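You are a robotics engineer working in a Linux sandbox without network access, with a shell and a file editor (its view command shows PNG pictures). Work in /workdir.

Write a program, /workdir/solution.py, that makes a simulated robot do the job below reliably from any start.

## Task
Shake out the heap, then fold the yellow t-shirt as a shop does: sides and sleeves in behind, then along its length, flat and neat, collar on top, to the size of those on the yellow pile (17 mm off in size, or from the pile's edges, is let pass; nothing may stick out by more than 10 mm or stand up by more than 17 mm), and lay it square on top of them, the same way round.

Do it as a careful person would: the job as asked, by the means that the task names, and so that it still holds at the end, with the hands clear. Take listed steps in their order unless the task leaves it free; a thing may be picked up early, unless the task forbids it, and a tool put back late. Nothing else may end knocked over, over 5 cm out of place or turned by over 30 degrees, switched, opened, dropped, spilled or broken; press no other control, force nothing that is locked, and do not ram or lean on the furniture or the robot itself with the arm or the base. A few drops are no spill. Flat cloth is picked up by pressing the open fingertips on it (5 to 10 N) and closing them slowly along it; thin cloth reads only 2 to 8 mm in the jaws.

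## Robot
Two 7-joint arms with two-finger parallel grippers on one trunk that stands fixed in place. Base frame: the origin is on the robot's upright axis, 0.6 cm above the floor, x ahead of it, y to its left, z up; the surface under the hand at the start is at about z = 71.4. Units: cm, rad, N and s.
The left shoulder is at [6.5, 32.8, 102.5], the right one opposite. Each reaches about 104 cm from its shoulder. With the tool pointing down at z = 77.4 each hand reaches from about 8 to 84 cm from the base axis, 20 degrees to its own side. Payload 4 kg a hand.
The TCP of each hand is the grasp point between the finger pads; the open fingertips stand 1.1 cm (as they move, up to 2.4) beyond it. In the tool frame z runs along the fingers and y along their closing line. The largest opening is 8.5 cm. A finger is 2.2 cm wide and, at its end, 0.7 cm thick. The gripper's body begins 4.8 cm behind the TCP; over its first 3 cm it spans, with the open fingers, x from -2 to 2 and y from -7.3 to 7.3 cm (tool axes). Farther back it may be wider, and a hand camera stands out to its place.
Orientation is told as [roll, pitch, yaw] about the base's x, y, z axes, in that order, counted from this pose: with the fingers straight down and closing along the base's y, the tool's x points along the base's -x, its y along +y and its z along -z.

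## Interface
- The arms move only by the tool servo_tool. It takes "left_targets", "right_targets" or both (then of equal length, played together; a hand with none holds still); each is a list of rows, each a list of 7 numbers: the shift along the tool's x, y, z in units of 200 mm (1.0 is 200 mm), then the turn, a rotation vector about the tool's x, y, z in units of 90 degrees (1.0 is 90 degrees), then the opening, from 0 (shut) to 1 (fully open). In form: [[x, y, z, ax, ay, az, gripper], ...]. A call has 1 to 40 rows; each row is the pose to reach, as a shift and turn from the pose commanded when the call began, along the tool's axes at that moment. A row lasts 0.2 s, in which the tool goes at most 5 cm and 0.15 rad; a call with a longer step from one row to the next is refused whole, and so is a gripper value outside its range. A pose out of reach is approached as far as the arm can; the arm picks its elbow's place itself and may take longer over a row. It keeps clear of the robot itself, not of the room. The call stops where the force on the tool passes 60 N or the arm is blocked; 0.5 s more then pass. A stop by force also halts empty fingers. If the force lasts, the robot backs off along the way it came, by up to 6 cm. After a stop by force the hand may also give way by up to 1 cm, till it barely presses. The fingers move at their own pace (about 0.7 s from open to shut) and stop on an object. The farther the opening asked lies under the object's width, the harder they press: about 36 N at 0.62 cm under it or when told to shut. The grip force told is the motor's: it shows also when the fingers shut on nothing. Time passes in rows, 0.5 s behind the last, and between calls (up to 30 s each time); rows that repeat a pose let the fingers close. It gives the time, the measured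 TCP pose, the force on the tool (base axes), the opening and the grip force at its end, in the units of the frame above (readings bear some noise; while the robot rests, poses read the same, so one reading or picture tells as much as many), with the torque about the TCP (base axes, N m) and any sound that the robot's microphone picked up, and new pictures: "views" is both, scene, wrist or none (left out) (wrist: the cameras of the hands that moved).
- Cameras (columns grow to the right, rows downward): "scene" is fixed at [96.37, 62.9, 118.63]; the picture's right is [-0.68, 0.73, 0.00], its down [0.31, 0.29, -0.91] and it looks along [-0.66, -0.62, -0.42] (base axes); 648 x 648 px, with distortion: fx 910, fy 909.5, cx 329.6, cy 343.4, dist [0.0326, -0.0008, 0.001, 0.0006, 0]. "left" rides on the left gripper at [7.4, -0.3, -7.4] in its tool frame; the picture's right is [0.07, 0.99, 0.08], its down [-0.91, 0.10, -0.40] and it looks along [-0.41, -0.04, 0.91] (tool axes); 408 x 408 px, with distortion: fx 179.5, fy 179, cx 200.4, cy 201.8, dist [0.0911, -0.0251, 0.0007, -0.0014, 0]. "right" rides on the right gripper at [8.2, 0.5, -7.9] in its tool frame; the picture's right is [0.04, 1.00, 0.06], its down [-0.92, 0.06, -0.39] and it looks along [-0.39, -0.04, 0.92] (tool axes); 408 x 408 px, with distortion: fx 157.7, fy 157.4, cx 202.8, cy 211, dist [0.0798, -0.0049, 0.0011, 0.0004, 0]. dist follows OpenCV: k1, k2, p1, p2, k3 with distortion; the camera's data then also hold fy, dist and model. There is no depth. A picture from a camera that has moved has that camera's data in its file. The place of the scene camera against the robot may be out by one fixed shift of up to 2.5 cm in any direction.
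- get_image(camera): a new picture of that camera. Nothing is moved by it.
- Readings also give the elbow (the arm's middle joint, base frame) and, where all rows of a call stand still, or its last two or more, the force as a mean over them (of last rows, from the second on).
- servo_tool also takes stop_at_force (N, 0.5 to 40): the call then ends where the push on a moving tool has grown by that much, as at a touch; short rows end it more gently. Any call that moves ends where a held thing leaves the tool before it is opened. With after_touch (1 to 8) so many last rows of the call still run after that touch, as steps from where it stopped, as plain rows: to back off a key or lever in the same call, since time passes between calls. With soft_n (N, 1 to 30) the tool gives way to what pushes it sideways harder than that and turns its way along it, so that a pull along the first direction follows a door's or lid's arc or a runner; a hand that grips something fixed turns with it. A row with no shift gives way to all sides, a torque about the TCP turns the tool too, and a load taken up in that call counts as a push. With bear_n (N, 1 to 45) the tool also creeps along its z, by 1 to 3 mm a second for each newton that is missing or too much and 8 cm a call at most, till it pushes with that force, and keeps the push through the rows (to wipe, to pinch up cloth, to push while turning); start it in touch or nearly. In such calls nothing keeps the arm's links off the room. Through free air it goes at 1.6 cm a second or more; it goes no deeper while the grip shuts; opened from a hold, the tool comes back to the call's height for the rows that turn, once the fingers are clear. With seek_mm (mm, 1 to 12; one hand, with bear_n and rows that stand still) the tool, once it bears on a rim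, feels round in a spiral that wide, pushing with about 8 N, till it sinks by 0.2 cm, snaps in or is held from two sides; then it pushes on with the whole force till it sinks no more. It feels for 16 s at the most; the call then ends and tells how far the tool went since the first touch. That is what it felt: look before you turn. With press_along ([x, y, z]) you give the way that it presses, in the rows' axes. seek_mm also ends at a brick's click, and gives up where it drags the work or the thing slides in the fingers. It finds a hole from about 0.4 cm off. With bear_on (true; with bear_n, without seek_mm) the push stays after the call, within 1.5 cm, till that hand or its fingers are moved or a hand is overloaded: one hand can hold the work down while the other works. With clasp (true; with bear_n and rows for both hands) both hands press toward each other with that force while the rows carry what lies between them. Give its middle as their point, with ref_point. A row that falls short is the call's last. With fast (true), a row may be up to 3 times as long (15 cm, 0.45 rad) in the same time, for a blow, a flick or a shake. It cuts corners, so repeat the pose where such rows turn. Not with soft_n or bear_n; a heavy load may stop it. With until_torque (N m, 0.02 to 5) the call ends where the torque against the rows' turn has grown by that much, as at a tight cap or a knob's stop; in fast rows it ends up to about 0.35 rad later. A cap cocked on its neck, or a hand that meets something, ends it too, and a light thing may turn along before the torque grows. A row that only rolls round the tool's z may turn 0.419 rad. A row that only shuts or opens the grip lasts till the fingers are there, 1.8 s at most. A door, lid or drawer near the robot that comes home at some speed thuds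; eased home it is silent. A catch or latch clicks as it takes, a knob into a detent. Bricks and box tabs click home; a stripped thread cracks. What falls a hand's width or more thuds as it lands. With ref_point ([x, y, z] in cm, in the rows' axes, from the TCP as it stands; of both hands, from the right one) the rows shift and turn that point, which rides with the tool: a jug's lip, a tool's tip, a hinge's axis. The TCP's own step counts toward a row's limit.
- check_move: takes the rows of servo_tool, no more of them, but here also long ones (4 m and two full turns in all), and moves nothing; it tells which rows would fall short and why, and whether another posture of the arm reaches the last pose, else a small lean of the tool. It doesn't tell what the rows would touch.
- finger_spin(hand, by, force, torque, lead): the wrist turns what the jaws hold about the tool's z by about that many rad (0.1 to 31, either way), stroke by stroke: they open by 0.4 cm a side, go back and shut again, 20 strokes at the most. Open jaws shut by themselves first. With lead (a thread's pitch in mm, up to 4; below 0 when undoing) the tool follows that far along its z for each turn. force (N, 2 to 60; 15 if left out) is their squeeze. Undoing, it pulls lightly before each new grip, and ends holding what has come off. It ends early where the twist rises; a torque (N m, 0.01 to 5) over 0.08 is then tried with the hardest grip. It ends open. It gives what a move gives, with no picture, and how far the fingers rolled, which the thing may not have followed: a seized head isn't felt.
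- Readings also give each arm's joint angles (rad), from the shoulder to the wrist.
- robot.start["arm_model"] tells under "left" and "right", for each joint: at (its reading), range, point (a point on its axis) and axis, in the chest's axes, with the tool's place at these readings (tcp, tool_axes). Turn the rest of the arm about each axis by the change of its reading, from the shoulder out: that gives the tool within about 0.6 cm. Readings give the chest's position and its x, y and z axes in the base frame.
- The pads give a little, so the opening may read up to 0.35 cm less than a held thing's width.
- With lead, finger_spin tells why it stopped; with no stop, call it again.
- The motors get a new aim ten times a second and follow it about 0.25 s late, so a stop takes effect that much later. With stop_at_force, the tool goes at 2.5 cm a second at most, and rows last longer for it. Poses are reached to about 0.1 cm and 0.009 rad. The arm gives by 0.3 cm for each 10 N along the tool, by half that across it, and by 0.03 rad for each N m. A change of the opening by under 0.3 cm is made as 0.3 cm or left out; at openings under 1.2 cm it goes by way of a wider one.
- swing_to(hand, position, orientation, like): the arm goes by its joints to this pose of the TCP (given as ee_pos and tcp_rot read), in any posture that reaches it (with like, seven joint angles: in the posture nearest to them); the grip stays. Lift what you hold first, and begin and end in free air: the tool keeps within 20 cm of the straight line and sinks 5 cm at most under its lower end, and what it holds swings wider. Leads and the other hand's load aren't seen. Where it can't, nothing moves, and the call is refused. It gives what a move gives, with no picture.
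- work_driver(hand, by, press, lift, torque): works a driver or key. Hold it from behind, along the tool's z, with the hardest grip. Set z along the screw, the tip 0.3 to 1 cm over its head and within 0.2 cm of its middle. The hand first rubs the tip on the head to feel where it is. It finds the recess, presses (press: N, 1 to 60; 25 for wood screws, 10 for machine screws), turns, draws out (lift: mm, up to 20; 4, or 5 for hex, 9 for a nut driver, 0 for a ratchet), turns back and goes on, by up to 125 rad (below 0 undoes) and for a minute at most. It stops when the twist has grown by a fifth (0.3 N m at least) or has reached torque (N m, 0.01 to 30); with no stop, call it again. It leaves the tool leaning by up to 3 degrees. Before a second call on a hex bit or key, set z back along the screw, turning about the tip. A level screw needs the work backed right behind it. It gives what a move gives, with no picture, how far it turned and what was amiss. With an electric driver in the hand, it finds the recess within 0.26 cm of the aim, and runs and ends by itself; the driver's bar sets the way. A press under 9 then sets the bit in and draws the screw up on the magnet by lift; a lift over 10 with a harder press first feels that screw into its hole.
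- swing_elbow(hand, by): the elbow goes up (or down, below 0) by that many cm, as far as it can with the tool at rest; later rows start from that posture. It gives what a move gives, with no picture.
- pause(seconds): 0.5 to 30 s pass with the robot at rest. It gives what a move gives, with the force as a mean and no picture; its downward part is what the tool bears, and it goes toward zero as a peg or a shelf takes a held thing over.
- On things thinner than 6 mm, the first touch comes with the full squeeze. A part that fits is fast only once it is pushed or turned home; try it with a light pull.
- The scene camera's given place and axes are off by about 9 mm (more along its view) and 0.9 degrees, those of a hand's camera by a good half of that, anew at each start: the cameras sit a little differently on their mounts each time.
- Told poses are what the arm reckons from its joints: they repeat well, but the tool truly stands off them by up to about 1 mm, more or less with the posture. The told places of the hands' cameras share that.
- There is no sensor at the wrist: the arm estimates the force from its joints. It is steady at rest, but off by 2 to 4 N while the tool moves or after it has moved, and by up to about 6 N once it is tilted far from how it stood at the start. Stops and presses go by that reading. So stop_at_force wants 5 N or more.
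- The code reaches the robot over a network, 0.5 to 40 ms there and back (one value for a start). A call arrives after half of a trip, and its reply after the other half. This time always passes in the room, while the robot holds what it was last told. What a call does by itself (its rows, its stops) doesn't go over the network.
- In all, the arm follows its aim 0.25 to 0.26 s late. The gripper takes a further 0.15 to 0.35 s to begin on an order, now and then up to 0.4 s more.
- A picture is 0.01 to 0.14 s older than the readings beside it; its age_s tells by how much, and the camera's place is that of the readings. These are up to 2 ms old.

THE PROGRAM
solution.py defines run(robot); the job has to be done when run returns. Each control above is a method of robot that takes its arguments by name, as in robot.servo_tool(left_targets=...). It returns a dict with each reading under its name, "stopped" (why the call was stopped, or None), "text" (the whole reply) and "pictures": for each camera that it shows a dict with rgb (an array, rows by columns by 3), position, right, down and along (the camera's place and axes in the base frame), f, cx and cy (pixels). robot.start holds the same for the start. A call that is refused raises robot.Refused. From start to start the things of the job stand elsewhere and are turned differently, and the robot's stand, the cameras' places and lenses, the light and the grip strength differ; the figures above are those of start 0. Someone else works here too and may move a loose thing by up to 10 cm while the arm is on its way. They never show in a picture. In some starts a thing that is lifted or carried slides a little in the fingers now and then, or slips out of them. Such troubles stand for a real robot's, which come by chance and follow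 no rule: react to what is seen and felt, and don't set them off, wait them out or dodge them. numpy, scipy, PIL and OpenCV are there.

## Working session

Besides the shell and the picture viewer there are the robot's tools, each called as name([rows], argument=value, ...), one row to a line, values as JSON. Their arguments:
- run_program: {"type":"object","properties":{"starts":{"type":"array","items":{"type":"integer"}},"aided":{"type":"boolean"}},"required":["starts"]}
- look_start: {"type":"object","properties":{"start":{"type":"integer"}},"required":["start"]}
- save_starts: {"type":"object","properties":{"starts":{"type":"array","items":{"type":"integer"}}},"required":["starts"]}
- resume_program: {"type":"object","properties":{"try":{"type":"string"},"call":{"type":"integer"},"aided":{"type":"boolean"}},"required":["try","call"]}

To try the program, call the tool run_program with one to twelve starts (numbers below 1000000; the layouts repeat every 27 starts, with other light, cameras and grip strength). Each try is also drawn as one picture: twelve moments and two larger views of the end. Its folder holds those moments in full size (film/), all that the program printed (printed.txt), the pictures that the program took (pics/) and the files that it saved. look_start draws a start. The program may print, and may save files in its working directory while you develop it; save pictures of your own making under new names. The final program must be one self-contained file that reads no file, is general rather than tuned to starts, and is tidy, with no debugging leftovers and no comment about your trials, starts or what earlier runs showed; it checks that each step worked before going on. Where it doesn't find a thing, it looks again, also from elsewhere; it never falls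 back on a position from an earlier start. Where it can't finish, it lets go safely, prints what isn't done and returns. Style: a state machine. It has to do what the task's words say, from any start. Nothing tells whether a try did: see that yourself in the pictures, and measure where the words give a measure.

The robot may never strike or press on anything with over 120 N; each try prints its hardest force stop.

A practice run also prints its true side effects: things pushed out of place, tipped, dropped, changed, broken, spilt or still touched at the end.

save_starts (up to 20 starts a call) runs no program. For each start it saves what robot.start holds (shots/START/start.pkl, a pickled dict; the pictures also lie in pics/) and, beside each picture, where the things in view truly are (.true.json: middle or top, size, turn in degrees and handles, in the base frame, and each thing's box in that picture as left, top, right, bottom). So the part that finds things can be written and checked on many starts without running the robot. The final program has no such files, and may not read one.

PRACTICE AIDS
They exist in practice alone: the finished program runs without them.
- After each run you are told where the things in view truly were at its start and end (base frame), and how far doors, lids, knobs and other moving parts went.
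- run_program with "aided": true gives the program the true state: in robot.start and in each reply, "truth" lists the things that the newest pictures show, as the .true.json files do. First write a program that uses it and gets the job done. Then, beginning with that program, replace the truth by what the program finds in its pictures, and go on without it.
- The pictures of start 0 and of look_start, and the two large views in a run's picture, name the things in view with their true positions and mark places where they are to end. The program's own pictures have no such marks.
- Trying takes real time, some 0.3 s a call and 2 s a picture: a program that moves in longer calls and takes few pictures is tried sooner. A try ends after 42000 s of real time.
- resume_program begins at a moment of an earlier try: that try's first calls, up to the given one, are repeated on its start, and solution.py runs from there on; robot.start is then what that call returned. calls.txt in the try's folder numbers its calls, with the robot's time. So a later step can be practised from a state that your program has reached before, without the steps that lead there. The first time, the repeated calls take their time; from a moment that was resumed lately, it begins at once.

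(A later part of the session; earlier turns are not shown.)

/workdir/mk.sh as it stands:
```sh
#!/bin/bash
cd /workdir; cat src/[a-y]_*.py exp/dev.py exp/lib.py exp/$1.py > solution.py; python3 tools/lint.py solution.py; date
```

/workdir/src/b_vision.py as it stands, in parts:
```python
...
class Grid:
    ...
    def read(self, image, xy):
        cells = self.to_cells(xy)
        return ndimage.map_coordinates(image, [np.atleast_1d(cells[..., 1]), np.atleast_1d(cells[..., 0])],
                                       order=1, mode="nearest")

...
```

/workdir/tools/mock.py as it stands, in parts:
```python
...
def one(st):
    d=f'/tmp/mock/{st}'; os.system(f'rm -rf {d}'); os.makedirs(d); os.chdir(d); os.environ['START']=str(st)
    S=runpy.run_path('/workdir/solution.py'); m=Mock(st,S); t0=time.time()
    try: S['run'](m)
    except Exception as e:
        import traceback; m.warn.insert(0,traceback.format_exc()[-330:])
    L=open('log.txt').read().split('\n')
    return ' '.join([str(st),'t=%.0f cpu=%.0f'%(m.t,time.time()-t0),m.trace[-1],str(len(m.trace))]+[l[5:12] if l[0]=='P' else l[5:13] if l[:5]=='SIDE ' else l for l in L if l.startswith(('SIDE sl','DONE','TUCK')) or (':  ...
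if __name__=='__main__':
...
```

```bash
cd /workdir && cat src/a_motion.py src/m_bench.py
```

```text
"""Shakes out a heaped t-shirt, folds it as a shop does, and lays it on the pile of its kind.

The job is a state machine (class Folding):

    survey -> sort_out -> fold_first_side -> fold_second_side -> fold_length -> stack -> check -> finish

Till the shirt lies flat on its front, sort_out goes round by one of these ways:

    pick_up or pick_up_by_sleeve -> shake_out -> spread
    lift_by_tips -> spread
    lift_by_hem (-> change_corners -> lift_by_hem)

A step that fails leads by recover to sort_out again; so does take_back, after a check that isn't passed.
Lengths are in cm, angles in rad, and places in the base frame unless a frame is named.
"""
from collections import namedtuple
from contextlib import suppress
from itertools import combinations, permutations, product

import numpy as np
import cv2
from scipy import ndimage, optimize
from scipy.spatial.transform import Rotation

HANDS = ("left", "right")
FULL_OPENING = 8.5
TIP = 2.4                # shut fingertips beyond the TCP
CAMERA = np.array([8.0, 0.0, -7.8])      # roughly where a hand carries its camera
JOINT_MARGINS = np.array([0.1] * 6 + [0.35])
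X, Y, Z, YAW, LEAN_X, LEAN_Y, GAP = range(7)


class Trouble(Exception):
    """A step could not be done."""


def unit(v):
    v = np.asarray(v, float)
    return v / max(np.linalg.norm(v), 1e-9)


def heading(angle):
    return np.array([np.cos(angle), np.sin(angle)])


def angle_of(v):
    return float(np.arctan2(v[1], v[0]))


def across(v):
    """The plane vector v turned a quarter turn to the left."""
    return np.array([-v[1], v[0]])


def wrap(angle):
    return (angle + np.pi) % (2 * np.pi) - np.pi


def rectangle(length, width):
    return np.array([[1, 1], [1, -1], [-1, -1], [-1, 1]]) * [length / 2, width / 2]


def other(hand):
    return "right" if hand == "left" else "left"


def pose(xy, z, yaw, lean=(0.0, 0.0), gap=0.0):
    """Place of the shut fingertips, bearing of the camera's side, lean of the fingers, opening."""
    return np.array([xy[0], xy[1], z, yaw, lean[0], lean[1], gap], float)


def changed(p, dz=0.0, gap=None, shift=(0.0, 0.0)):
    q = p.copy()
    q[:3] += (shift[0], shift[1], dz)
    if gap is not None:
        q[GAP] = gap
    return q


def lean_matrix(lean):
    return cv2.Rodrigues(np.array([lean[1], -lean[0], 0.0]))[0]


def tool_frame(p):
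    """TCP and tool axes (columns) of a pose."""
    c, s = heading(p[YAW])
    axes = lean_matrix(p[LEAN_X:GAP]) @ np.array([[c, s, 0], [s, -c, 0], [0, 0, -1]])
    return p[:3] - TIP * axes[:, 2], axes


def fingertips(p):
    """The outer corners of both fingertips, which draw back as they open."""
    drawn_back = 5.69 - np.sqrt(5.715 ** 2 - (p[GAP] / 2 - 0.55) ** 2)
    return p[:3] + np.c_[rectangle(2.2, p[GAP] + 1.4), [-drawn_back] * 4] @ tool_frame(p)[1].T


def set_down(p, z):
    """The pose moved up or down till its lowest fingertip is at the level z."""
    return changed(p, z - fingertips(p)[:, 2].min())


class Arm:
    """What one arm reaches with its elbow up."""

    def __init__(self, model, chest):
        points = np.array(model["point"]) + chest
        self.shoulder = np.array([points[0, 0], points[0, 1], points[1, 2]])
        self.upper = np.linalg.norm(points[3] - points[1])
        self.fore = np.linalg.norm(points[5] - points[3])
        self.hand = np.linalg.norm(np.array(model["tcp"]) + chest - points[5])
        self.sense = np.sign(model["axis"][0][2])
        self.limits = np.array(model["range"])[:, 1]

    def bearing(self, xy):
        return angle_of(np.asarray(xy[:2]) - self.shoulder[:2])

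    def wrist(self, p):
        """Where the wrist is, from the shoulder."""
        tcp, axes = tool_frame(p)
        return tcp - self.hand * axes[:, 2] - self.shoulder

    def joints(self, p):
        """Joint angles for a pose, or None where the wrist is too far or too near."""
        wrist, axes = self.wrist(p), tool_frame(p)[1]
        a, b, d = self.upper, self.fore, np.linalg.norm(wrist)
        if not 27.0 < d < a + b - 1.2:
            return None
        swing = angle_of(wrist)
        elbow = np.pi - np.arccos((a * a + b * b - d * d) / (2 * a * b))
        lift = np.arccos(wrist[2] / d) - np.arccos((a * a + d * d - b * b) / (2 * a * d))
        (cs, ss), (cp, sp) = heading(swing), heading(lift + elbow)
        forearm = np.array([[cs * cp, -ss, cs * sp], [ss * cp, cs, ss * sp], [-sp, 0, cp]])
        m = forearm.T @ axes * [-1, -1, 1]
        roll, bend = np.arctan2(m[1, 2], m[0, 2]), np.arccos(np.clip(m[2, 2], -1, 1))
        spin = np.arctan2(m[2, 1], -m[2, 0])
        if abs(roll) > 2.0:
            roll, bend, spin = wrap(roll + np.pi), -bend, spin + np.pi
        spin = swing - p[YAW] + wrap(spin - swing + p[YAW])
        return np.array([self.sense * swing, lift, 0.0, elbow, -self.sense * roll, bend, -self.sense * spin])

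    def reaches(self, p, joints=7):
        q = self.joints(p)
        return q is not None and bool(np.all((np.abs(q) < self.limits - JOINT_MARGINS)[:joints]))

    def leaning(self, p, most=1.3):
        """The pose with the least further lean along the arm that is in reach, or None."""
        out = heading(self.bearing(p)) * (1 if np.linalg.norm(self.wrist(p)) > 33 else -1)
        for extra in np.arange(0.0, most + 1e-6, 0.05):
            q = p.copy()
            q[LEAN_X:GAP] += extra * out
            if self.reaches(q, joints=6):
                return q
        return None

    def watching(self, target, distance, turn=0.0, aside=(0.0, 0.0)):
        """A pose whose camera has the target at that distance, clear of the fingers; or None."""
        bearing = self.bearing(target)
        offset = CAMERA + [aside[0] * distance, aside[1] * distance, distance - TIP]
        for lean in np.arange(0.0, 1.3, 0.05):
            p = pose((0, 0), 0, bearing + turn, lean * heading(bearing), FULL_OPENING)
            p[:3] = target - tool_frame(p)[1] @ offset
            if self.reaches(p):
                return p
        return None

    def balls(self, p):
        """Middles and radii of balls that cover the hand and the arm."""
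        tcp, axes = tool_frame(p)
        finger, knuckle = 0.6 + p[GAP] / 2, 3.6 + p[GAP] / 4
        local = np.array([[0, finger, 0, 1.8], [0, -finger, 0, 1.8], [0, knuckle, -6, 2.4], [0, -knuckle, -6, 2.4],
                          [*CAMERA, 3.0], [6, 0, -16, 4.5], [-4, 0, -10, 3.5]]
                         + [[0, 0, z, 5.0] for z in (-11, -16, -21, -26, -31)])
        wrist = tcp - self.hand * axes[:, 2]
        span = np.linalg.norm(wrist - self.shoulder)
        along = (wrist - self.shoulder) / span
        foot = (self.upper ** 2 - self.fore ** 2 + span ** 2) / (2 * span)
        rise = np.sqrt(max(self.upper ** 2 - foot ** 2, 0))
        elbow = self.shoulder + foot * along + rise * unit(np.array([0, 0, 1]) - along[2] * along)
        shares = np.linspace(0.2, 1, 5)
        limbs = [end + np.outer(shares, elbow - end) for end in (wrist, self.shoulder)]
        column = self.shoulder - np.outer([0, 7, 14, 21], [0, 0, 1])
        return (np.vstack([tcp + local[:, :3] @ axes.T, *limbs, column]),
                np.r_[local[:, 3], np.tile(5 + 0.17 * rise * shares, 2), [5.5] * 4])


def room_between(first, second):
    """The least distance between two sets of balls."""
    (a, ra), (b, rb) = first, second
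    return float((np.linalg.norm(a[:, None] - b, axis=2) - ra[:, None] - rb).min())


class Motion:
    """Plays paths of poses on the two hands."""

    def __init__(self, robot):
        self.robot = robot
        self.reading = robot.start
        chest = np.array(robot.start["chest position"])
        self.arm = {h: Arm(robot.start["arm_model"][h], chest) for h in HANDS}
        self.at = {}
        for h in HANDS:
            self.at[h] = self.measured(h)

    def measured(self, hand):
        axes = self.axes(hand)
        tip = np.array(self.reading[hand + "_ee_pos"]) + TIP * axes[:, 2]
        lean = unit(axes[:2, 2]) * np.arccos(np.clip(-axes[2, 2], -1, 1))
        bearing = self.arm[hand].bearing(tip)
        yaw = bearing + wrap(angle_of(lean_matrix(lean).T @ axes[:, 0]) - bearing)
        return pose(tip, tip[2], yaw, lean, min(self.opening(hand), FULL_OPENING))

    def axes(self, hand):
        return Rotation.from_euler("xyz", self.reading[hand + "_tcp_rot"]).as_matrix() * [-1, 1, -1]

    def opening(self, hand):
        return float(self.reading[hand + "_opening"])

    def force(self, hand):
        return np.array(self.reading[hand + "_contact_force"])

    def note(self, reply):
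        """Keeps a reply; tells whether the hands stand where they were sent."""
        self.reading = reply
        arrived = True
        for h in HANDS:
            real = self.measured(h)
            off = np.linalg.norm(real[:3] - self.at[h][:3]) > 0.9
            off = off or np.abs(tool_frame(real)[1] - tool_frame(self.at[h])[1]).max() > 0.05
            if off:
                self.at[h] = changed(real, gap=self.at[h][GAP])
                arrived = False
        return arrived and not reply["stopped"]

    def clearance(self, poses):
        """The least distance between the two arms at these poses."""
        return room_between(*(self.arm[h].balls(poses.get(h, self.at[h])) for h in HANDS))

    def rows(self, hand, poses):
        origin, frame = tool_frame(self.at[hand])
        rows = []
        for p in poses:
            tcp, axes = tool_frame(p)
            turn = Rotation.from_matrix(frame.T @ axes).as_rotvec() / (np.pi / 2)
            row = [*(frame.T @ (tcp - origin) / 20.0), *turn, np.clip(p[GAP] / FULL_OPENING, 0, 1)]
            rows.append([float(v) for v in row])
        return rows

    def play(self, paths, **options):
        """One row for each pose of the paths; tells whether all were done."""
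        count = len(next(iter(paths.values())))
        for first in range(0, count, 40):
            part = {h: path[first:first + 40] for h, path in paths.items()}
            reply = self.robot.servo_tool(**{h + "_targets": self.rows(h, part[h]) for h in part}, **options)
            for h in part:
                self.at[h] = part[h][-1].copy()
            done = self.note(reply)
            if reply["stopped"] or "bear_n" in options or "out of reach" in reply["text"]:
                for h in part:
                    self.at[h] = changed(self.measured(h), gap=part[h][-1][GAP])
            if not done:
                return False
        return True

    def between(self, stations, step=4.6, turn=0.14):
        """Paths through the stations (each a dict of poses by hand) in rows of at most that step and turn."""
        hands = [h for h in HANDS if any(h in s for s in stations)]
        last = {h: self.at[h] for h in hands}
        paths = {h: [] for h in hands}
        for station in stations:
            goal = {h: station.get(h, last[h]) for h in hands}
            count = 1
            for h in hands:
                d = goal[h] - last[h]
                spin = abs(d[YAW]) + np.linalg.norm(d[LEAN_X:GAP])
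                way = np.linalg.norm(d[:3]) + TIP * np.linalg.norm(d[LEAN_X:GAP])
                count = max(count, int(np.ceil(max(way / station.get("step", step), spin / turn) - 1e-6)))
            for h in hands:
                paths[h] += [last[h] + (goal[h] - last[h]) * k / count for k in range(1, count + 1)]
            last = goal
        return paths

    def go(self, *stations, step=4.6, **options):
        if step > 5.0:
            return self.play(self.between(stations, step, 0.03 * step), fast=True, **options)
        return self.play(self.between(stations, step), **options)

    def swing(self, hand, p):
        """Goes to a pose by the joints, into the posture with the elbow up."""
        tcp, axes = tool_frame(p)
        angles = Rotation.from_matrix(axes * [-1, 1, -1]).as_euler("xyz")
        self.reading = self.robot.swing_to(hand=hand, position=tcp.tolist(), orientation=angles.tolist(),
                                           like=self.arm[hand].joints(p).tolist())
        self.at[hand] = changed(self.measured(hand), gap=self.at[hand][GAP])

    def rest(self, seconds=0.5):
        self.note(self.robot.pause(seconds=seconds))


# ---------------------------------------------------------------- working at the table

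PILE_HEIGHT = 3.6        # of the top shirt's print over the table, until both are measured
PILE_BOUNDS = np.array([24.5, 20.5])
SAFE = 16.0              # the height at which empty hands pass over everything on the table
SIDE = {"left": 1.0, "right": -1.0}


class Bench(Motion):
    """The robot at its table, and what it has found there."""

    def __init__(self, robot):
        super().__init__(robot)
        self.eye = {h: Eye() for h in HANDS}
        self.z = 71.8
        self.pile_z = self.z + PILE_HEIGHT
        self.pile = self.table = None
        self.centre = None
        self.sightings = []

    def picture(self, hand):
        view = View(self.robot.get_image(camera=hand)["pictures"][hand], self.eye[hand], self.axes(hand))
        view.eye.outer_slope = view.outer_slope()
        return view

    def off_things(self, xy):
        """How far these places lie from the other things, with a margin round the pile."""
        beyond = np.abs(self.pile.into(xy)) - PILE_BOUNDS / 2
        off_pile = np.linalg.norm(np.maximum(beyond, 0), axis=-1) + np.minimum(beyond.max(-1), 0)
        return np.minimum(self.table.off_things(xy), off_pile)

    def follow_pile(self, view, least):
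        """Tells whether the view shows the pile, and takes its place from there if that differs by so much."""
        for spots in find_prints(view, self.pile.origin, 56, self.pile_z):
            off = np.linalg.norm(self.pile.out(PRINT_SPOTS) - spots, axis=1).max()
            if off < 15:
                if off > least:
                    print('PILE MOVED', off)  #DEV
                    self.pile = Frame.matching(PRINT_SPOTS, spots)
                return True
        return False

    def parked(self, hand, busy):
        """Where a hand waits while the other works at the given place."""
        arm = self.arm[hand]
        bearing = SIDE[hand] * np.clip(SIDE[hand] * arm.bearing(busy) + 0.95, -0.2, 1.15)
        return pose(arm.shoulder[:2] + 42 * heading(bearing), self.z + 32, bearing, gap=self.at[hand][GAP])

    def travel(self, goals, least=SAFE):
        """Takes empty hands to their goals or over them, as high as the arms leave each other room for."""
        def lifted(poses, lowest):
            for height in np.linspace(SAFE, lowest, 4):
                high = {h: self.raised(h, p, max(p[Z], self.z + height)) for h, p in poses.items()}
                if self.clearance(high) > 2:
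                    break
            return high

        low = lifted({h: self.at[h] for h in goals if self.at[h][Z] < self.z + SAFE - 1}, 7.0)
        over = lifted(goals, least)
        stations = ([low] if low else []) + self.in_turn({**self.at, **low}, over)
        if not self.go(*stations, step=9):
            for h, p in over.items():
                if np.abs(self.at[h] - p)[:GAP].max() > 0.5:
                    self.swing(h, p)

    def in_turn(self, start, goals):
        """Stations to the goals: both hands at once, or one after the other where that leaves more room."""
        def room(stations):
            least, now = 6.0, start
            for station in stations:
                goal = {**now, **station}
                for t in (0.25, 0.5, 0.75, 1.0):
                    least = min(least, self.clearance({h: now[h] + t * (goal[h] - now[h]) for h in HANDS}))
                now = goal
            return least

        singly = [{h: p} for h, p in goals.items()]
        return max([[goals], singly, singly[::-1]], key=room)

    def raised(self, hand, p, z):
        q = changed(p, z - p[Z])
        leant = self.arm[hand].leaning(q)
        return q if leant is None else leant

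    def watch(self, hand, xy, z, distance, turn=0.0, aside=(0.0, 0.0), park=True):
        """A picture of a place from above, or None where the hand can't get there."""
        p = self.arm[hand].watching(np.r_[xy, z], distance, turn, aside)
        if p is None or p[Z] < self.z + 13:
            return None
        goals = {hand: p, other(hand): self.parked(other(hand), xy)} if park else {hand: p}
        if self.clearance(goals) < 3:
            return None
        self.travel(goals)
        for h in goals:
            if abs(self.reading[h + "_joint angles"][1] - self.arm[h].joints(goals[h])[1]) > 0.55:
                print('POSTURE', h, self.reading[h + "_joint angles"])  #DEV
                with suppress(self.robot.Refused):
                    self.swing(h, goals[h])
        self.rest()
        return self.picture(hand)

    def overlook(self, hand, xy, span, turn=0.0, park=True, aside=0.0):
        """A picture that takes in so much of the table round a place, or None."""
        outer = self.eye[hand].outer_slope
        return self.watch(hand, xy, self.z, span / (outer + INNER_SLOPE), turn, ((outer - INNER_SLOPE) / 2, aside), park)

    def nearer_hand(self, xy):
        return min(HANDS, key=lambda h: np.linalg.norm(self.arm[h].shoulder[:2] - xy))

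    def look_round(self):
        """Finds the pile and the heap roughly."""
        for h in sorted(HANDS, key=lambda h: -SIDE[h] * self.at[h][Y]):
            self.swing(h, pose((42, 36 * SIDE[h]), self.z + 36, 0.0, gap=FULL_OPENING))
        views = []
        for hand, xy in (("left", (60, 20)), ("right", (60, -20)), ("right", (60, 10)), ("left", (60, -10)),
                         ("right", (48, -52)), ("left", (48, 52))):
            views.append(self.watch(hand, np.array(xy, float), self.z, 52))
            if views[-1] is None:
                views.pop()
                continue
            for spots in find_prints(views[-1], xy, 100, self.pile_z):
                self.pile = self.pile or Frame.matching(PRINT_SPOTS, spots)
            if self.pile and len(views) > 1:
                for view in views:
                    learn_colours(view, self.pile, self.pile_z)
                self.centre = find_heap(views, self.pile, self.z)
                if self.centre is not None:
                    return
        raise Trouble("the heap and the pile weren't both found")

    def calibrate_cameras(self):
        """Looks at the pile's print from all sides, which fixes the cameras' mounts and the pile's place."""
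        sightings = []
        for farther in (0, 5, -3):
            for hand in HANDS:
                for distance, turn, aside in ((30, 0, (0, 0)), (34, 1.2, (0, 0.3)), (42, 2.4, (0.1, -0.2)),
                                              (34, -1.2, (0, -0.3)), (29, -2.4, (0, 0))):
                    view = self.watch(hand, self.pile.origin, self.pile_z, distance + farther, turn, aside)
                    for spots in find_prints(view, self.pile.origin, 60, self.pile_z) if view else []:
                        self.pile = Frame.matching(PRINT_SPOTS, spots)
                        learn_colours(view, self.pile, self.pile_z)
                        sightings = [s for s in sightings if np.abs(s.spots - spots).max() < 4]
                        sightings.append(Sighting(view, spots, view.pixels(np.c_[spots, [self.pile_z] * 3])))
            fit = calibrate(sightings, self.pile_z) if len(sightings) >= 6 else None
            if fit:
                self.pile, self.pile_z = Frame.matching(PRINT_SPOTS, fit[0]), fit[1]
                self.z, self.sightings = self.pile_z - PILE_HEIGHT, sightings
                return
            sightings = sightings[-3:]
        raise Trouble("the pile couldn't be measured")

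    def map_table(self):
        views = [self.overlook(h, self.centre + farther * unit(self.centre), 58)
                 for h, farther in (("right", 5), ("right", -10), ("left", 5))]
        views = [v for v in views if v]
        heap = find_heap(views, self.pile, self.z)
        if heap is None:
            raise Trouble("the heap wasn't found again")
        self.table = table = Table(views, heap, self.z)
        grid = table.grid
        reach = np.max([np.linalg.norm(grid.points - self.arm[h].shoulder[:2], axis=2) for h in HANDS], 0)
        merit = np.minimum(table.room, 23) - 0.1 * reach
        self.centre = grid.points.reshape(-1, 2)[np.argmax(merit)].astype(float)
        return heap

    def touch_table(self, heap):
        """Feels the table's height beside the heap."""
        grid = self.table.grid
        room = np.minimum(self.table.room, np.linalg.norm(grid.points - heap, axis=2) - 13)
        merit = np.minimum(room, 9) - 0.05 * np.linalg.norm(grid.points - 0.7 * self.centre, axis=2)
        xy = grid.points.reshape(-1, 2)[np.argmax(merit)].astype(float)
        hand = self.nearer_hand(xy)
        p = self.raised(hand, pose(xy, 0, self.arm[hand].bearing(xy), gap=1.5), self.z + 1.0)
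        self.travel({hand: p, other(hand): self.parked(other(hand), xy)})
        self.go({hand: changed(p, 2)}, {hand: p, "step": 0.7})
        self.play({hand: [p] * 10}, bear_n=9)
        felt = fingertips(self.measured(hand))[:, 2].min()
        self.go({hand: changed(p, 6)})
        if abs(felt - self.z) < 1.0:
            self.z = felt
            fit = calibrate(self.sightings, self.pile_z, felt + PILE_HEIGHT)
            if fit:
                self.pile, self.pile_z = Frame.matching(PRINT_SPOTS, fit[0]), fit[1]
```

```bash
cd /workdir && cat src/n_hands.py src/c_shirt.py
```

```text
# ---------------------------------------------------------------- handling cloth

# Where the inner fingertip comes down, the way from there into the cloth, the opening,
# how much the closing direction matters, and how thick the cloth lies there.
Grip = namedtuple("Grip", "xy inward gap strict thick")

# Where a held point goes and how high over the table, how far the cloth has been turned
# by then, how far it has been turned over (0.5 while it hangs), and how the fingers lean.
Stop = namedtuple("Stop", "xy height turn over lean", defaults=(0.0, 0.5, (0.0, 0.0)))

LEANS = [np.arange(*limits) for limits in ((0, 0.24, 0.05), (0.25, 0.69, 0.05), (0.7, 1.06, 0.05), (-0.25, -0.64, -0.05))]
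MOST_TURN = 2.7
FLAT_THICKNESS = 0.13    # of the unfolded shirt under a fingertip
APPROACH = 7.0           # the height from which two hands come down to a pinch


class Hands(Bench):
    """Plans and plays pinches, and the ways that the pinched cloth is carried."""

    def body_height(self, hand, p):
        middles, radii = self.arm[hand].balls(p)
        return (middles[2:12, 2] - radii[2:12]).min() - self.z

    def crowding(self, hand, p, height):
        """How far the hand's body reaches into other things, if these are that high."""
        middles, radii = (part[2:12] for part in self.arm[hand].balls(p))
        over = np.maximum(middles[:, 2] - self.z - height, 0)
        aside = np.maximum(self.off_things(middles[:, :2]), 0)
        return max(0.0, (radii - np.hypot(over, aside)).max())

    def pinches(self, hand, grip, floor=0.0):
        """(cost, open pose, shut pose) of the ways to take a grip, cheapest first.

        Leaning fingers meet the cloth with their lower corners, so these are what is aimed.
        """
        arm, found = self.arm[hand], []
        bearing = arm.bearing(grip.xy)
        for off, side in product(np.radians(np.arange(-75, 76, 15)), (1, -1)):
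            closing = heading(angle_of(grip.inward) + off)
            turn = wrap(angle_of(closing) + side * np.pi / 2 - bearing)
            for leans in LEANS if abs(turn) < MOST_TURN else ():
                for lean in leans:
                    tilt = lean * heading(bearing + turn) + grip.thick / grip.gap * closing
                    xy = grip.xy - closing * grip.gap / 2 + np.sin(lean) * heading(bearing + turn)
                    p = pose(xy, self.z + floor + np.sin(abs(lean)), bearing + turn, tilt, grip.gap)
                    if arm.reaches(p) and arm.reaches(changed(p, 3)):
                        p = set_down(p, self.z + floor)
                        found.append((grip.strict * off ** 2 + lean ** 2 + 0.02 * turn ** 2,
                                      p, changed(p, gap=0.0, shift=closing * grip.gap / 2)))
                        break
        if not floor:
            found = [(cost + 0.03 * self.crowding(hand, p, 10.0), p, shut) for cost, p, shut in found
                     if self.off_things(fingertips(p)[:, :2]).min() > 0.3 and self.table.edge.into(p[:2])[0] > 0.3
                     and self.crowding(hand, p, 4.6) < 0.3 and self.body_height(hand, p) > 0]
        return sorted(found, key=lambda f: f[0])

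    def holding(self, hand, stop, yaw, lean):
        """A pose in reach that holds cloth at the stop, or None."""
        arm = self.arm[hand]
        if abs(yaw - arm.bearing(stop.xy)) > MOST_TURN:
            return None
        p = arm.leaning(pose(stop.xy, self.z + stop.height, yaw, lean + stop.lean), 1.6)
        if p is None or not arm.reaches(p):
            return None
        p = changed(set_down(changed(p, gap=1.5), p[Z]), gap=0.0)
        return p if self.body_height(hand, p) > min(stop.height - 1.0, 5.0) else None

    def dodging(self, hand, stop, beside, spread):
        """The lean that takes a wrist away from the other arm, whose hand is at the stop beside."""
        shoulder = self.arm[other(hand)].shoulder[:2]
        line = Frame(shoulder, angle_of(beside.xy - shoulder))
        along, aside = line.into(stop.xy) - line.into(beside.xy)
        if along > 0:
            return unit(beside.xy - stop.xy) * np.clip(0.035 * (spread - np.hypot(along, aside)), 0, 0.7)
        lean = np.clip(0.035 * (spread - SIDE[hand] * aside), 0, 0.9)
        return lean * unit(-SIDE[hand] * line.left - along / 15 * heading(self.arm[hand].bearing(stop.xy)))

    def carries(self, hand, pinches, course, dodges, toward, most):
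        """(cost, poses, balls) of the best ways to carry a pinch along the course.

        As far as it can, the hand turns and leans with the cloth between its pads, so that this is
        bent but not wrung; `toward` points from the held edge into the cloth.
        """
        cloth, trials = Frame((0, 0), angle_of(toward)), []
        for cost, p, shut in pinches:
            closing, lean = unit(cloth.into((shut - p)[:2])), cloth.into(p[LEAN_X:GAP])
            twist, slant = -2 * angle_of(closing), angle_of(closing) + lean @ across(closing)
            for turned, leant in product((1, 0.7, 0.35, 0) if abs(twist) > 0.6 else (1,), (1.4, 1, 0.5, 0)):
                if (leant > 1 and abs(slant) < 1.35) or (leant and turned < 0.7):
                    continue
                hanging = np.sign(slant) * leant * np.clip(abs(slant) - 0.3, 0, 0.9)
                wrung = 0.25 * (twist * (1 - turned)) ** 2 + 0.4 * (slant - hanging) ** 2
                trials.append((cost + wrung + 0.03 * (twist * turned) ** 2, p, shut,
                               twist * turned, min(leant, 1) * lean, hanging))
        found = []
        for cost, p, shut, twist, lying, hanging in sorted(trials, key=lambda t: t[0]):
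            path, beyond = [p, shut], np.sin(p[LEAN_X:GAP] @ heading(p[YAW]))
            for stop, dodge in zip(course, dodges):
                flat, yaw = 1 - 2 * stop.over, p[YAW] + stop.turn + stop.over * twist
                lean = Frame((0, 0), cloth.angle + stop.turn).out(lying * (flat, abs(flat)) + (0, (1 - abs(flat)) * hanging))
                lean += unit(dodge) * max(0, unit(dodge) @ (dodge - lean))
                path.append(self.holding(hand, stop._replace(xy=stop.xy + beyond * heading(yaw)), yaw, lean))
                if path[-1] is None:
                    break
            else:
                halfway = [(a + b) / 2 for a, b in zip(path[1:], path[2:])]
                over = self.raised(hand, p, self.z + APPROACH)
                found.append((cost, path, [self.arm[hand].balls(q) for q in path + halfway + [over]]))
                if len(found) == most:
                    break
        return found

    def plan(self, grips, courses, toward, hands=None):
        """The poses, from the pinch on, of the hands that best take these grips along their courses; or None."""
        orders = [hands] if hands else list(permutations(HANDS, len(grips)))
        pinches = {(h, k): self.pinches(h, grips[k]) for order in orders for k, h in enumerate(order)}
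        for spread in (20, 27, 34, 42) if len(grips) > 1 else (0,):
            options = []
            for order in orders:
                ways = []
                for k, h in enumerate(order):
                    leans = [self.dodging(h, *stops, spread) for stops in zip(courses[k], courses[-1 - k])]
                    ways.append(self.carries(h, pinches[h, k], courses[k], leans, toward, 70 if spread else 1))
                far = sum(np.linalg.norm(g.xy - self.arm[h].shoulder[:2]) for g, h in zip(grips, order))
                options += [(sum(w[0] for w in choice) + 0.002 * far, order, choice) for choice in product(*ways)]
            for cost, order, choice in sorted(options, key=lambda o: o[0]):
                if not spread or all(room_between(*balls) > 1.5 for balls in zip(choice[0][2], choice[1][2])):
                    print('PLAN %.2f' % cost, spread, *[(h, w[1][0][:6], w[1][:5][-1][3:6], w[1][-1][3:6]) for h, w in zip(order, choice)])  #DEV
                    self.cost = cost, spread  #DEV
                    return {h: w[1] for h, w in zip(order, choice)}
        return None

    def grip_at(self, tip, inward, bite, strict=0.6, thick=FLAT_THICKNESS, giving_way=None):
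        """A grip on a corner or edge; deeper in, or along the way given, where other things leave no room."""
        gap = bite + 1.2
        for moved in np.arange(0.0, 6.0, 0.5):
            xy = tip + bite * inward + moved * (inward if giving_way is None else giving_way)
            if self.off_things(xy - (gap + 0.7) * inward)[0] > 1.0 \
                    and self.table.edge.into(xy - gap / 2 * inward)[0] > 0.5:
                break
        return Grip(xy, inward, gap, strict, thick)

    def pinch(self, paths, thick=FLAT_THICKNESS, park=True):
        """Takes the cloth at the start of each path; a hand that feels too little tries again farther in."""
        idle = {h: self.parked(h, self.centre) for h in HANDS if park and h not in paths}
        self.travel({**idle, **{h: path[0] for h, path in paths.items()}}, APPROACH if len(paths) > 1 else SAFE)
        ways = {h: unit((path[1] - path[0])[:2]) for h, path in paths.items()}
        missing = list(paths)
        for deeper in (0.0, 0.7, 1.5):
            self.nip({h: changed(paths[h][0], gap=paths[h][0][GAP] + deeper, shift=deeper / 2 * ways[h])
                      for h in missing}, ways)
            snap(self)  #DEV
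            missing = [h for h in paths if self.opening(h) < (0.125 + 0.42 * thick if deeper < 1 else 0.1)]
            if not missing:
                return
            print('MISSED', missing)  #DEV
            self.let_go(*missing, gap=2.0)
            self.go({h: changed(self.at[h], 2.0) for h in missing})
        raise Trouble("a pinch took no cloth")

    def nip(self, poses, ways):
        """Presses the open fingertips on the cloth, and shuts the outer finger along it against the inner one."""
        above, shutting = {}, {}
        for h, p in poses.items():
            along = tool_frame(p)[1][:, 2]
            above[h] = changed(p, 0.2 - 0.6 * along[2], shift=-0.6 * along[:2])
        self.carry({h: changed(p, 3.0) for h, p in above.items()}, {"step": 1.1, **above}, empty=True)
        self.play({h: [p] * 5 for h, p in above.items()}, bear_n=8)
        for h, p in poses.items():
            sink = np.clip(self.at[h][Z] - p[Z] - 0.05, 0, 0.2)
            shutting[h] = [changed(self.at[h], -sink, gap * p[GAP], moved * p[GAP] * ways[h])
                           for gap, moved in ((0.8, 0.0), (0.6, 0.12), (0.45, 0.27), (0.33, 0.4), (0.0, 0.4))]
            shutting[h].append(changed(shutting[h][-1], 1.0))
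        self.play(shutting)

    def holds(self, hand):
        return self.at[hand][GAP] == 0 and self.opening(hand) > 0.06

    def carry(self, *stations, step=4.6, empty=False):
        """Goes through the stations, and checks that the hands got there with what they hold."""
        arrived = self.go(*stations, step=step)
        if not empty and not all(self.holds(h) for h in HANDS if h in stations[-1]):
            raise Trouble("the cloth slipped out of a hand")
        off = max(np.linalg.norm(self.at[h][:3] - stations[-1][h][:3]) for h in HANDS if h in stations[-1])
        if not arrived and off > 1.5:
            raise Trouble("a hand didn't get to its place")

    def follow(self, paths, first=0, last=None, step=4.6):
        """Carries the pinched cloth through these stops of its course."""
        stations = [dict(zip(paths, poses)) for poses in zip(*paths.values())][2:]
        self.carry(*stations[first:last], step=step)
        snap(self)  #DEV

    def let_go(self, *hands, gap=4.5):
        self.play({h: [changed(self.at[h], gap=gap)] for h in hands})

    def wipe_off(self, ways, length=2.0, gap=2.5):
        """Opens a little and strokes the pinched cloth flat, each hand along its way."""
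        self.let_go(*ways, gap=gap)
        ends = {h: self.raised(h, changed(self.at[h], shift=length * way), self.at[h][Z]) for h, way in ways.items()}
        self.go({"step": 1.0, **ends}, {"step": 2.0, **{h: self.raised(h, p, p[Z] + 4) for h, p in ends.items()}})
        snap(self)  #DEV

    def carrying(self, hand, xy, height, yaw=None, lean=(0.0, 0.0)):
        """A pose in reach that holds cloth high over a place."""
        arm = self.arm[hand]
        bearing = arm.bearing(xy)
        turn = 0.0 if yaw is None else np.clip(yaw - bearing, -2.5, 2.5)
        p = arm.leaning(pose(xy, self.z + height, bearing + turn, lean), 1.6)
        if p is None:
            raise Trouble("a place is out of reach")
        return p

    def carrying_pair(self, frame, width, height, yaws):
        """Poses that hold cloth left and right of a frame, with the wrists spread as far as the arms need."""
        for spread in np.arange(0.0, 0.81, 0.05):
            poses = {h: self.carrying(h, frame.out((0, SIDE[h] * width / 2)), height, yaws[h],
                                      -SIDE[h] * spread * frame.left) for h in HANDS}
            if self.clearance(poses) > 2.5:
                return poses
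        raise Trouble("the arms are in each other's way")

    def shake(self, *hands, by=9.0):
        """Two quick strokes down and up, unless a joint would have to swing far for them."""
        ends = [[self.arm[h].joints(changed(self.at[h], dz)) for dz in (-1, -by)] for h in hands]
        if all(a is not None and b is not None and np.abs(a - b)[::2].max() < 0.5 for a, b in ends):
            self.play({h: [changed(self.at[h], dz) for dz in (-by, 0, -by, 0, 0)] for h in hands}, fast=True)
        else: print('NOSHAKE', ends)  #DEV


# ---------------------------------------------------------------- the shirt's shape

# Its frame has the origin at the hem's middle and the collar ahead.
HEM, ARMPIT, CUFF, SLEEVE, SHOULDER, COLLAR, NECK = HALF_SHIRT = np.array(
    [[0, 15.85], [25.8, 15.85], [25.0, 20.2], [32.6, 24.5], [40.0, 13.4], [43.5, 5.2], [42.4, 2.0]])
MIRROR = np.array([1, -1])
HEM_CORNERS = np.array([HEM, HEM * MIRROR])
SHIRT = np.r_[HALF_SHIRT, HALF_SHIRT[::-1] * MIRROR]


def dotted(polygon, spacing):
    """Evenly spaced points round a closed polygon."""
    ring = np.r_[polygon, polygon[:1]]
    way = np.r_[0, np.cumsum(np.linalg.norm(np.diff(ring, axis=0), axis=1))]
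    marks = np.linspace(0, way[-1], int(way[-1] / spacing), endpoint=False)
    return np.c_[np.interp(marks, way, ring[:, 0]), np.interp(marks, way, ring[:, 1])]


RIM = dotted(SHIRT, 0.7)
LOWER_RIM = RIM[RIM[:, 0] < 19]
BODY_RIM = RIM[(np.abs(RIM[:, 1]) < 16) & (RIM[:, 0] > 4)]
CREASE = np.array([[0.0, 7.5], [40.0, 9.0]])        # narrower below, so that the hem stays hidden


class Blot:
    """The cloth's silhouette on the table, with what shows of its print and of the print's dark wheels."""

    def __init__(self, grid, mask, inked, wheels):
        self.grid, self.mask, self.inked, self.wheels = grid, mask, inked, wheels
        self.depth = grid.depth(mask)
        self.outline = grid.outline(mask)
        self.middle, self.area = grid.middle(mask), grid.area(mask)

    def inside(self, xy):
        return self.grid.read(self.depth, xy).astype(float)

    def fit(self, rim, guess):
        """The frame near the guess that lays the most of these rim points on the outline."""
        x = np.r_[guess.origin, guess.angle]
        for scale in (1.5, 0.3):
            x = optimize.least_squares(lambda x: self.inside(Frame(x, x[2]).out(rim)), x, loss="cauchy",
                                       f_scale=scale, jac=lambda x: self.slopes(rim, x), max_nfev=30).x
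        return Frame(x, x[2])

    def slopes(self, rim, x):
        xy = Frame(x, x[2]).out(rim)
        gx, gy = ((self.inside(xy + d) - self.inside(xy - d)) / 0.8 for d in 0.4 * np.eye(2))
        return np.c_[gx, gy, gy * (xy[:, 0] - x[0]) - gx * (xy[:, 1] - x[1])]

    def agreement(self, rim, frame, within=1.0):
        return float(np.mean(np.abs(self.inside(frame.out(rim))) < within))

    def flank(self, frame, line):
        """The ends of a line that runs along the frame, moved sideways onto the outline."""
        x, y = frame.into(self.outline).T
        on = (x > line[0, 0] + 3) & (x < line[1, 0] - 3) & (y * line[0, 1] > 0)
        return np.c_[line[:, 0], np.polyval(np.polyfit(x[on], y[on], 1), line[:, 0])]

    def excess(self, frame, length, width):
        """How far the cloth reaches beyond a rectangle round the frame's origin."""
        return float((np.abs(frame.into(self.outline)) - (length / 2, width / 2)).max())

    def wings(self, frame):
        """How far the cloth reaches from the frame's middle line on its narrower side."""
        y = frame.into(self.outline)[:, 1]
        return min(y.max(), -y.min())

    def inward(self, xy):
        """The way from a point of the outline into the cloth."""
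        near = self.mask & (np.linalg.norm(self.grid.points - xy.astype(np.float32), axis=2) < 3.5)
        return unit(self.grid.middle(near) - xy)

    def tips(self, widest):
        """Corners of the outline with at most that angle, sharpest first."""
        disc = cv2.getStructuringElement(cv2.MORPH_ELLIPSE, (int(7 / self.grid.cell) | 1,) * 2).astype(np.float32)
        cover = cv2.filter2D(self.mask.astype(np.float32), -1, disc / disc.sum())
        angles = 2 * np.pi * self.grid.read(cover, self.outline)
        found = []
        for xy in self.outline[np.argsort(angles)][:np.count_nonzero(angles < widest)]:
            if all(np.linalg.norm(xy - tip) > 5 for tip in found):
                found.append(xy)
        return found

    def bend(self, a, b):
        """How far the outline strays from the straight line between two of its points."""
        return np.abs(self.inside(np.linspace(a, b, 30)[3:-2])).max()

    def farthest(self, way, near, within):
        """The point of the outline near a place that lies farthest along a way."""
        off = np.linalg.norm(self.outline - near, axis=1)
        points = self.outline[off <= max(within, off.min())]
        return points[np.argmax(points @ way)]

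    def as_flat(self):
        """The frame of the flat shirt that fits best."""
        frames = [self.fit(RIM, Frame(self.middle - 22 * heading(a), a)) for a in np.radians(np.arange(0, 360, 30))]
        return max(frames, key=lambda f: self.agreement(RIM, f))

    def hem(self):
        """(agreement, frame) of the best place for the shirt's lower part."""
        frames = [self.as_flat()] if self.area > 1250 else []
        for a, b in permutations(self.tips(2.4), 2):
            frame = Frame((a + b) / 2, angle_of(a - b) - np.pi / 2)
            if 26 < np.linalg.norm(a - b) < 36 and abs(self.inside(frame.origin)[0]) < 2.5 \
                    and self.inside(frame.out((6, 0)))[0] > 3:
                frames.append(self.fit(LOWER_RIM, frame))
        return max([(0.0, None)] + [(self.agreement(LOWER_RIM, f, 1.3), f) for f in frames], key=lambda f: f[0])

    def corner(self, frame, local):
        """(tip, way inward) of the square corner near a place of the frame, whose middle line runs through the cloth."""
        outward = unit(np.sign(local - frame.into(self.middle) * [1, 0]) @ np.array([frame.ahead, frame.left]))
        near = frame.out(local)
        points = self.outline[np.argsort(np.linalg.norm(self.outline - near, axis=1))[:int(7 / self.grid.cell)]]
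        reach = points @ outward
        tip = points[reach > reach.max() - 0.5].mean(0)
        return tip + (reach.max() - tip @ outward) * outward, -outward

    def box(self, angle):
        """(frame on the middle, length, width) of a nearly rectangular silhouette that lies about that way."""
        for _ in range(3):
            frame = Frame(self.middle, angle)
            x, y = frame.into(self.outline).T
            flank = np.abs(x) < 0.32 * np.ptp(x)
            left, right = (np.polyfit(x[flank & side], y[flank & side], 1) for side in (y > 0, y < 0))
            slope, offset = (left + right) / 2
            angle += np.arctan(slope)
        return Frame(frame.out(((x.min() + x.max()) / 2, offset)), angle), np.ptp(x), left[1] - right[1]
```

```bash
cd /workdir && python3 - <<'E'
import re
s=open('tools/mock.py').read()
s=s.replace("(': ' in l and l[0]!=' ')","(l.startswith('         ') and l[9:10].isalpha())")
open('tools/mock.py','w').write(s)
E
./mk.sh f2 && time OMP_NUM_THREADS=1 python3 tools/mock.py $(seq 0 26)
```

```text
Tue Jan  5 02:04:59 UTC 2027
0 t=341 cpu=21 finish 26          the shirt didn't lie neatly on the pile          the shirt didn't lie neatly on the pile DONE True
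1 t=331 cpu=20 finish 26          the shirt didn't lie neatly on the pile          the shirt didn't lie neatly on the pile DONE True
2 t=351 cpu=19 finish 26          the shirt didn't lie neatly on the pile          the shirt didn't lie neatly on the pile DONE True
3 t=327 cpu=20 finish 26          the shirt didn't lie neatly on the pile          the shirt didn't lie neatly on the pile DONE True
4 t=323 cpu=20 finish 26          the shirt didn't lie neatly on the pile          the shirt didn't lie neatly on the pile DONE True
5 t=330 cpu=19 finish 26          the shirt didn't lie neatly on the pile          the shirt didn't lie neatly on the pile DONE True
6 t=335 cpu=19 finish 26          the shirt didn't lie neatly on the pile          the shirt didn't lie neatly on the pile DONE True
7 t=326 cpu=19 finish 26          the shirt didn't lie neatly on the pile          the shirt didn't lie neatly on the pile DONE True
8 t=329 cpu=18 finish 26          the shirt didn't lie neatly on the pile          the shirt didn't lie neatly on the pile DONE True
9 t=321 cpu=19 finish 26          the shirt didn't lie neatly on the pile          the shirt didn't lie neatly on the pile DONE True
10 t=334 cpu=19 finish 26          the shirt didn't lie neatly on the pile          the shirt didn't lie neatly on the pile DONE True
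11 t=335 cpu=20 finish 26          the shirt didn't lie neatly on the pile          the shirt didn't lie neatly on the pile DONE True
12 t=340 cpu=19 finish 26          the shirt didn't lie neatly on the pile          the shirt didn't lie neatly on the pile DONE True
13 t=333 cpu=19 finish 26          the shirt didn't lie neatly on the pile          the shirt didn't lie neatly on the pile DONE True
14 t=335 cpu=19 finish 26          the shirt didn't lie neatly on the pile          the shirt didn't lie neatly on the pile DONE True
15 t=327 cpu=19 finish 26          the shirt didn't lie neatly on the pile          the shirt didn't lie neatly on the pile DONE True
16 t=319 cpu=22 finish 26          the shirt didn't lie neatly on the pile          the shirt didn't lie neatly on the pile DONE True
17 t=323 cpu=19 finish 26          the shirt didn't lie neatly on the pile          the shirt didn't lie neatly on the pile DONE True
18 t=321 cpu=18 finish 26          the shirt didn't lie neatly on the pile          the shirt didn't lie neatly on the pile DONE True
19 t=329 cpu=21 finish 26          the shirt didn't lie neatly on the pile          the shirt didn't lie neatly on the pile DONE True
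20 t=345 cpu=19 finish 26          the shirt didn't lie neatly on the pile          the shirt didn't lie neatly on the pile DONE True
21 t=342 cpu=19 finish 26          the shirt didn't lie neatly on the pile          the shirt didn't lie neatly on the pile DONE True
22 t=319 cpu=20 finish 26          the shirt didn't lie neatly on the pile          the shirt didn't lie neatly on the pile DONE True
23 t=326 cpu=20 finish 26          the shirt didn't lie neatly on the pile          the shirt didn't lie neatly on the pile DONE True
24 t=322 cpu=21 finish 26          the shirt didn't lie neatly on the pile          the shirt didn't lie neatly on the pile DONE True
25 t=332 cpu=21 finish 26          the shirt didn't lie neatly on the pile          the shirt didn't lie neatly on the pile DONE True
26 t=338 cpu=21 finish 26          the shirt didn't lie neatly on the pile          the shirt didn't lie neatly on the pile DONE True
real	4m34.878s
user	8m20.774s
sys	0m20.341s
```

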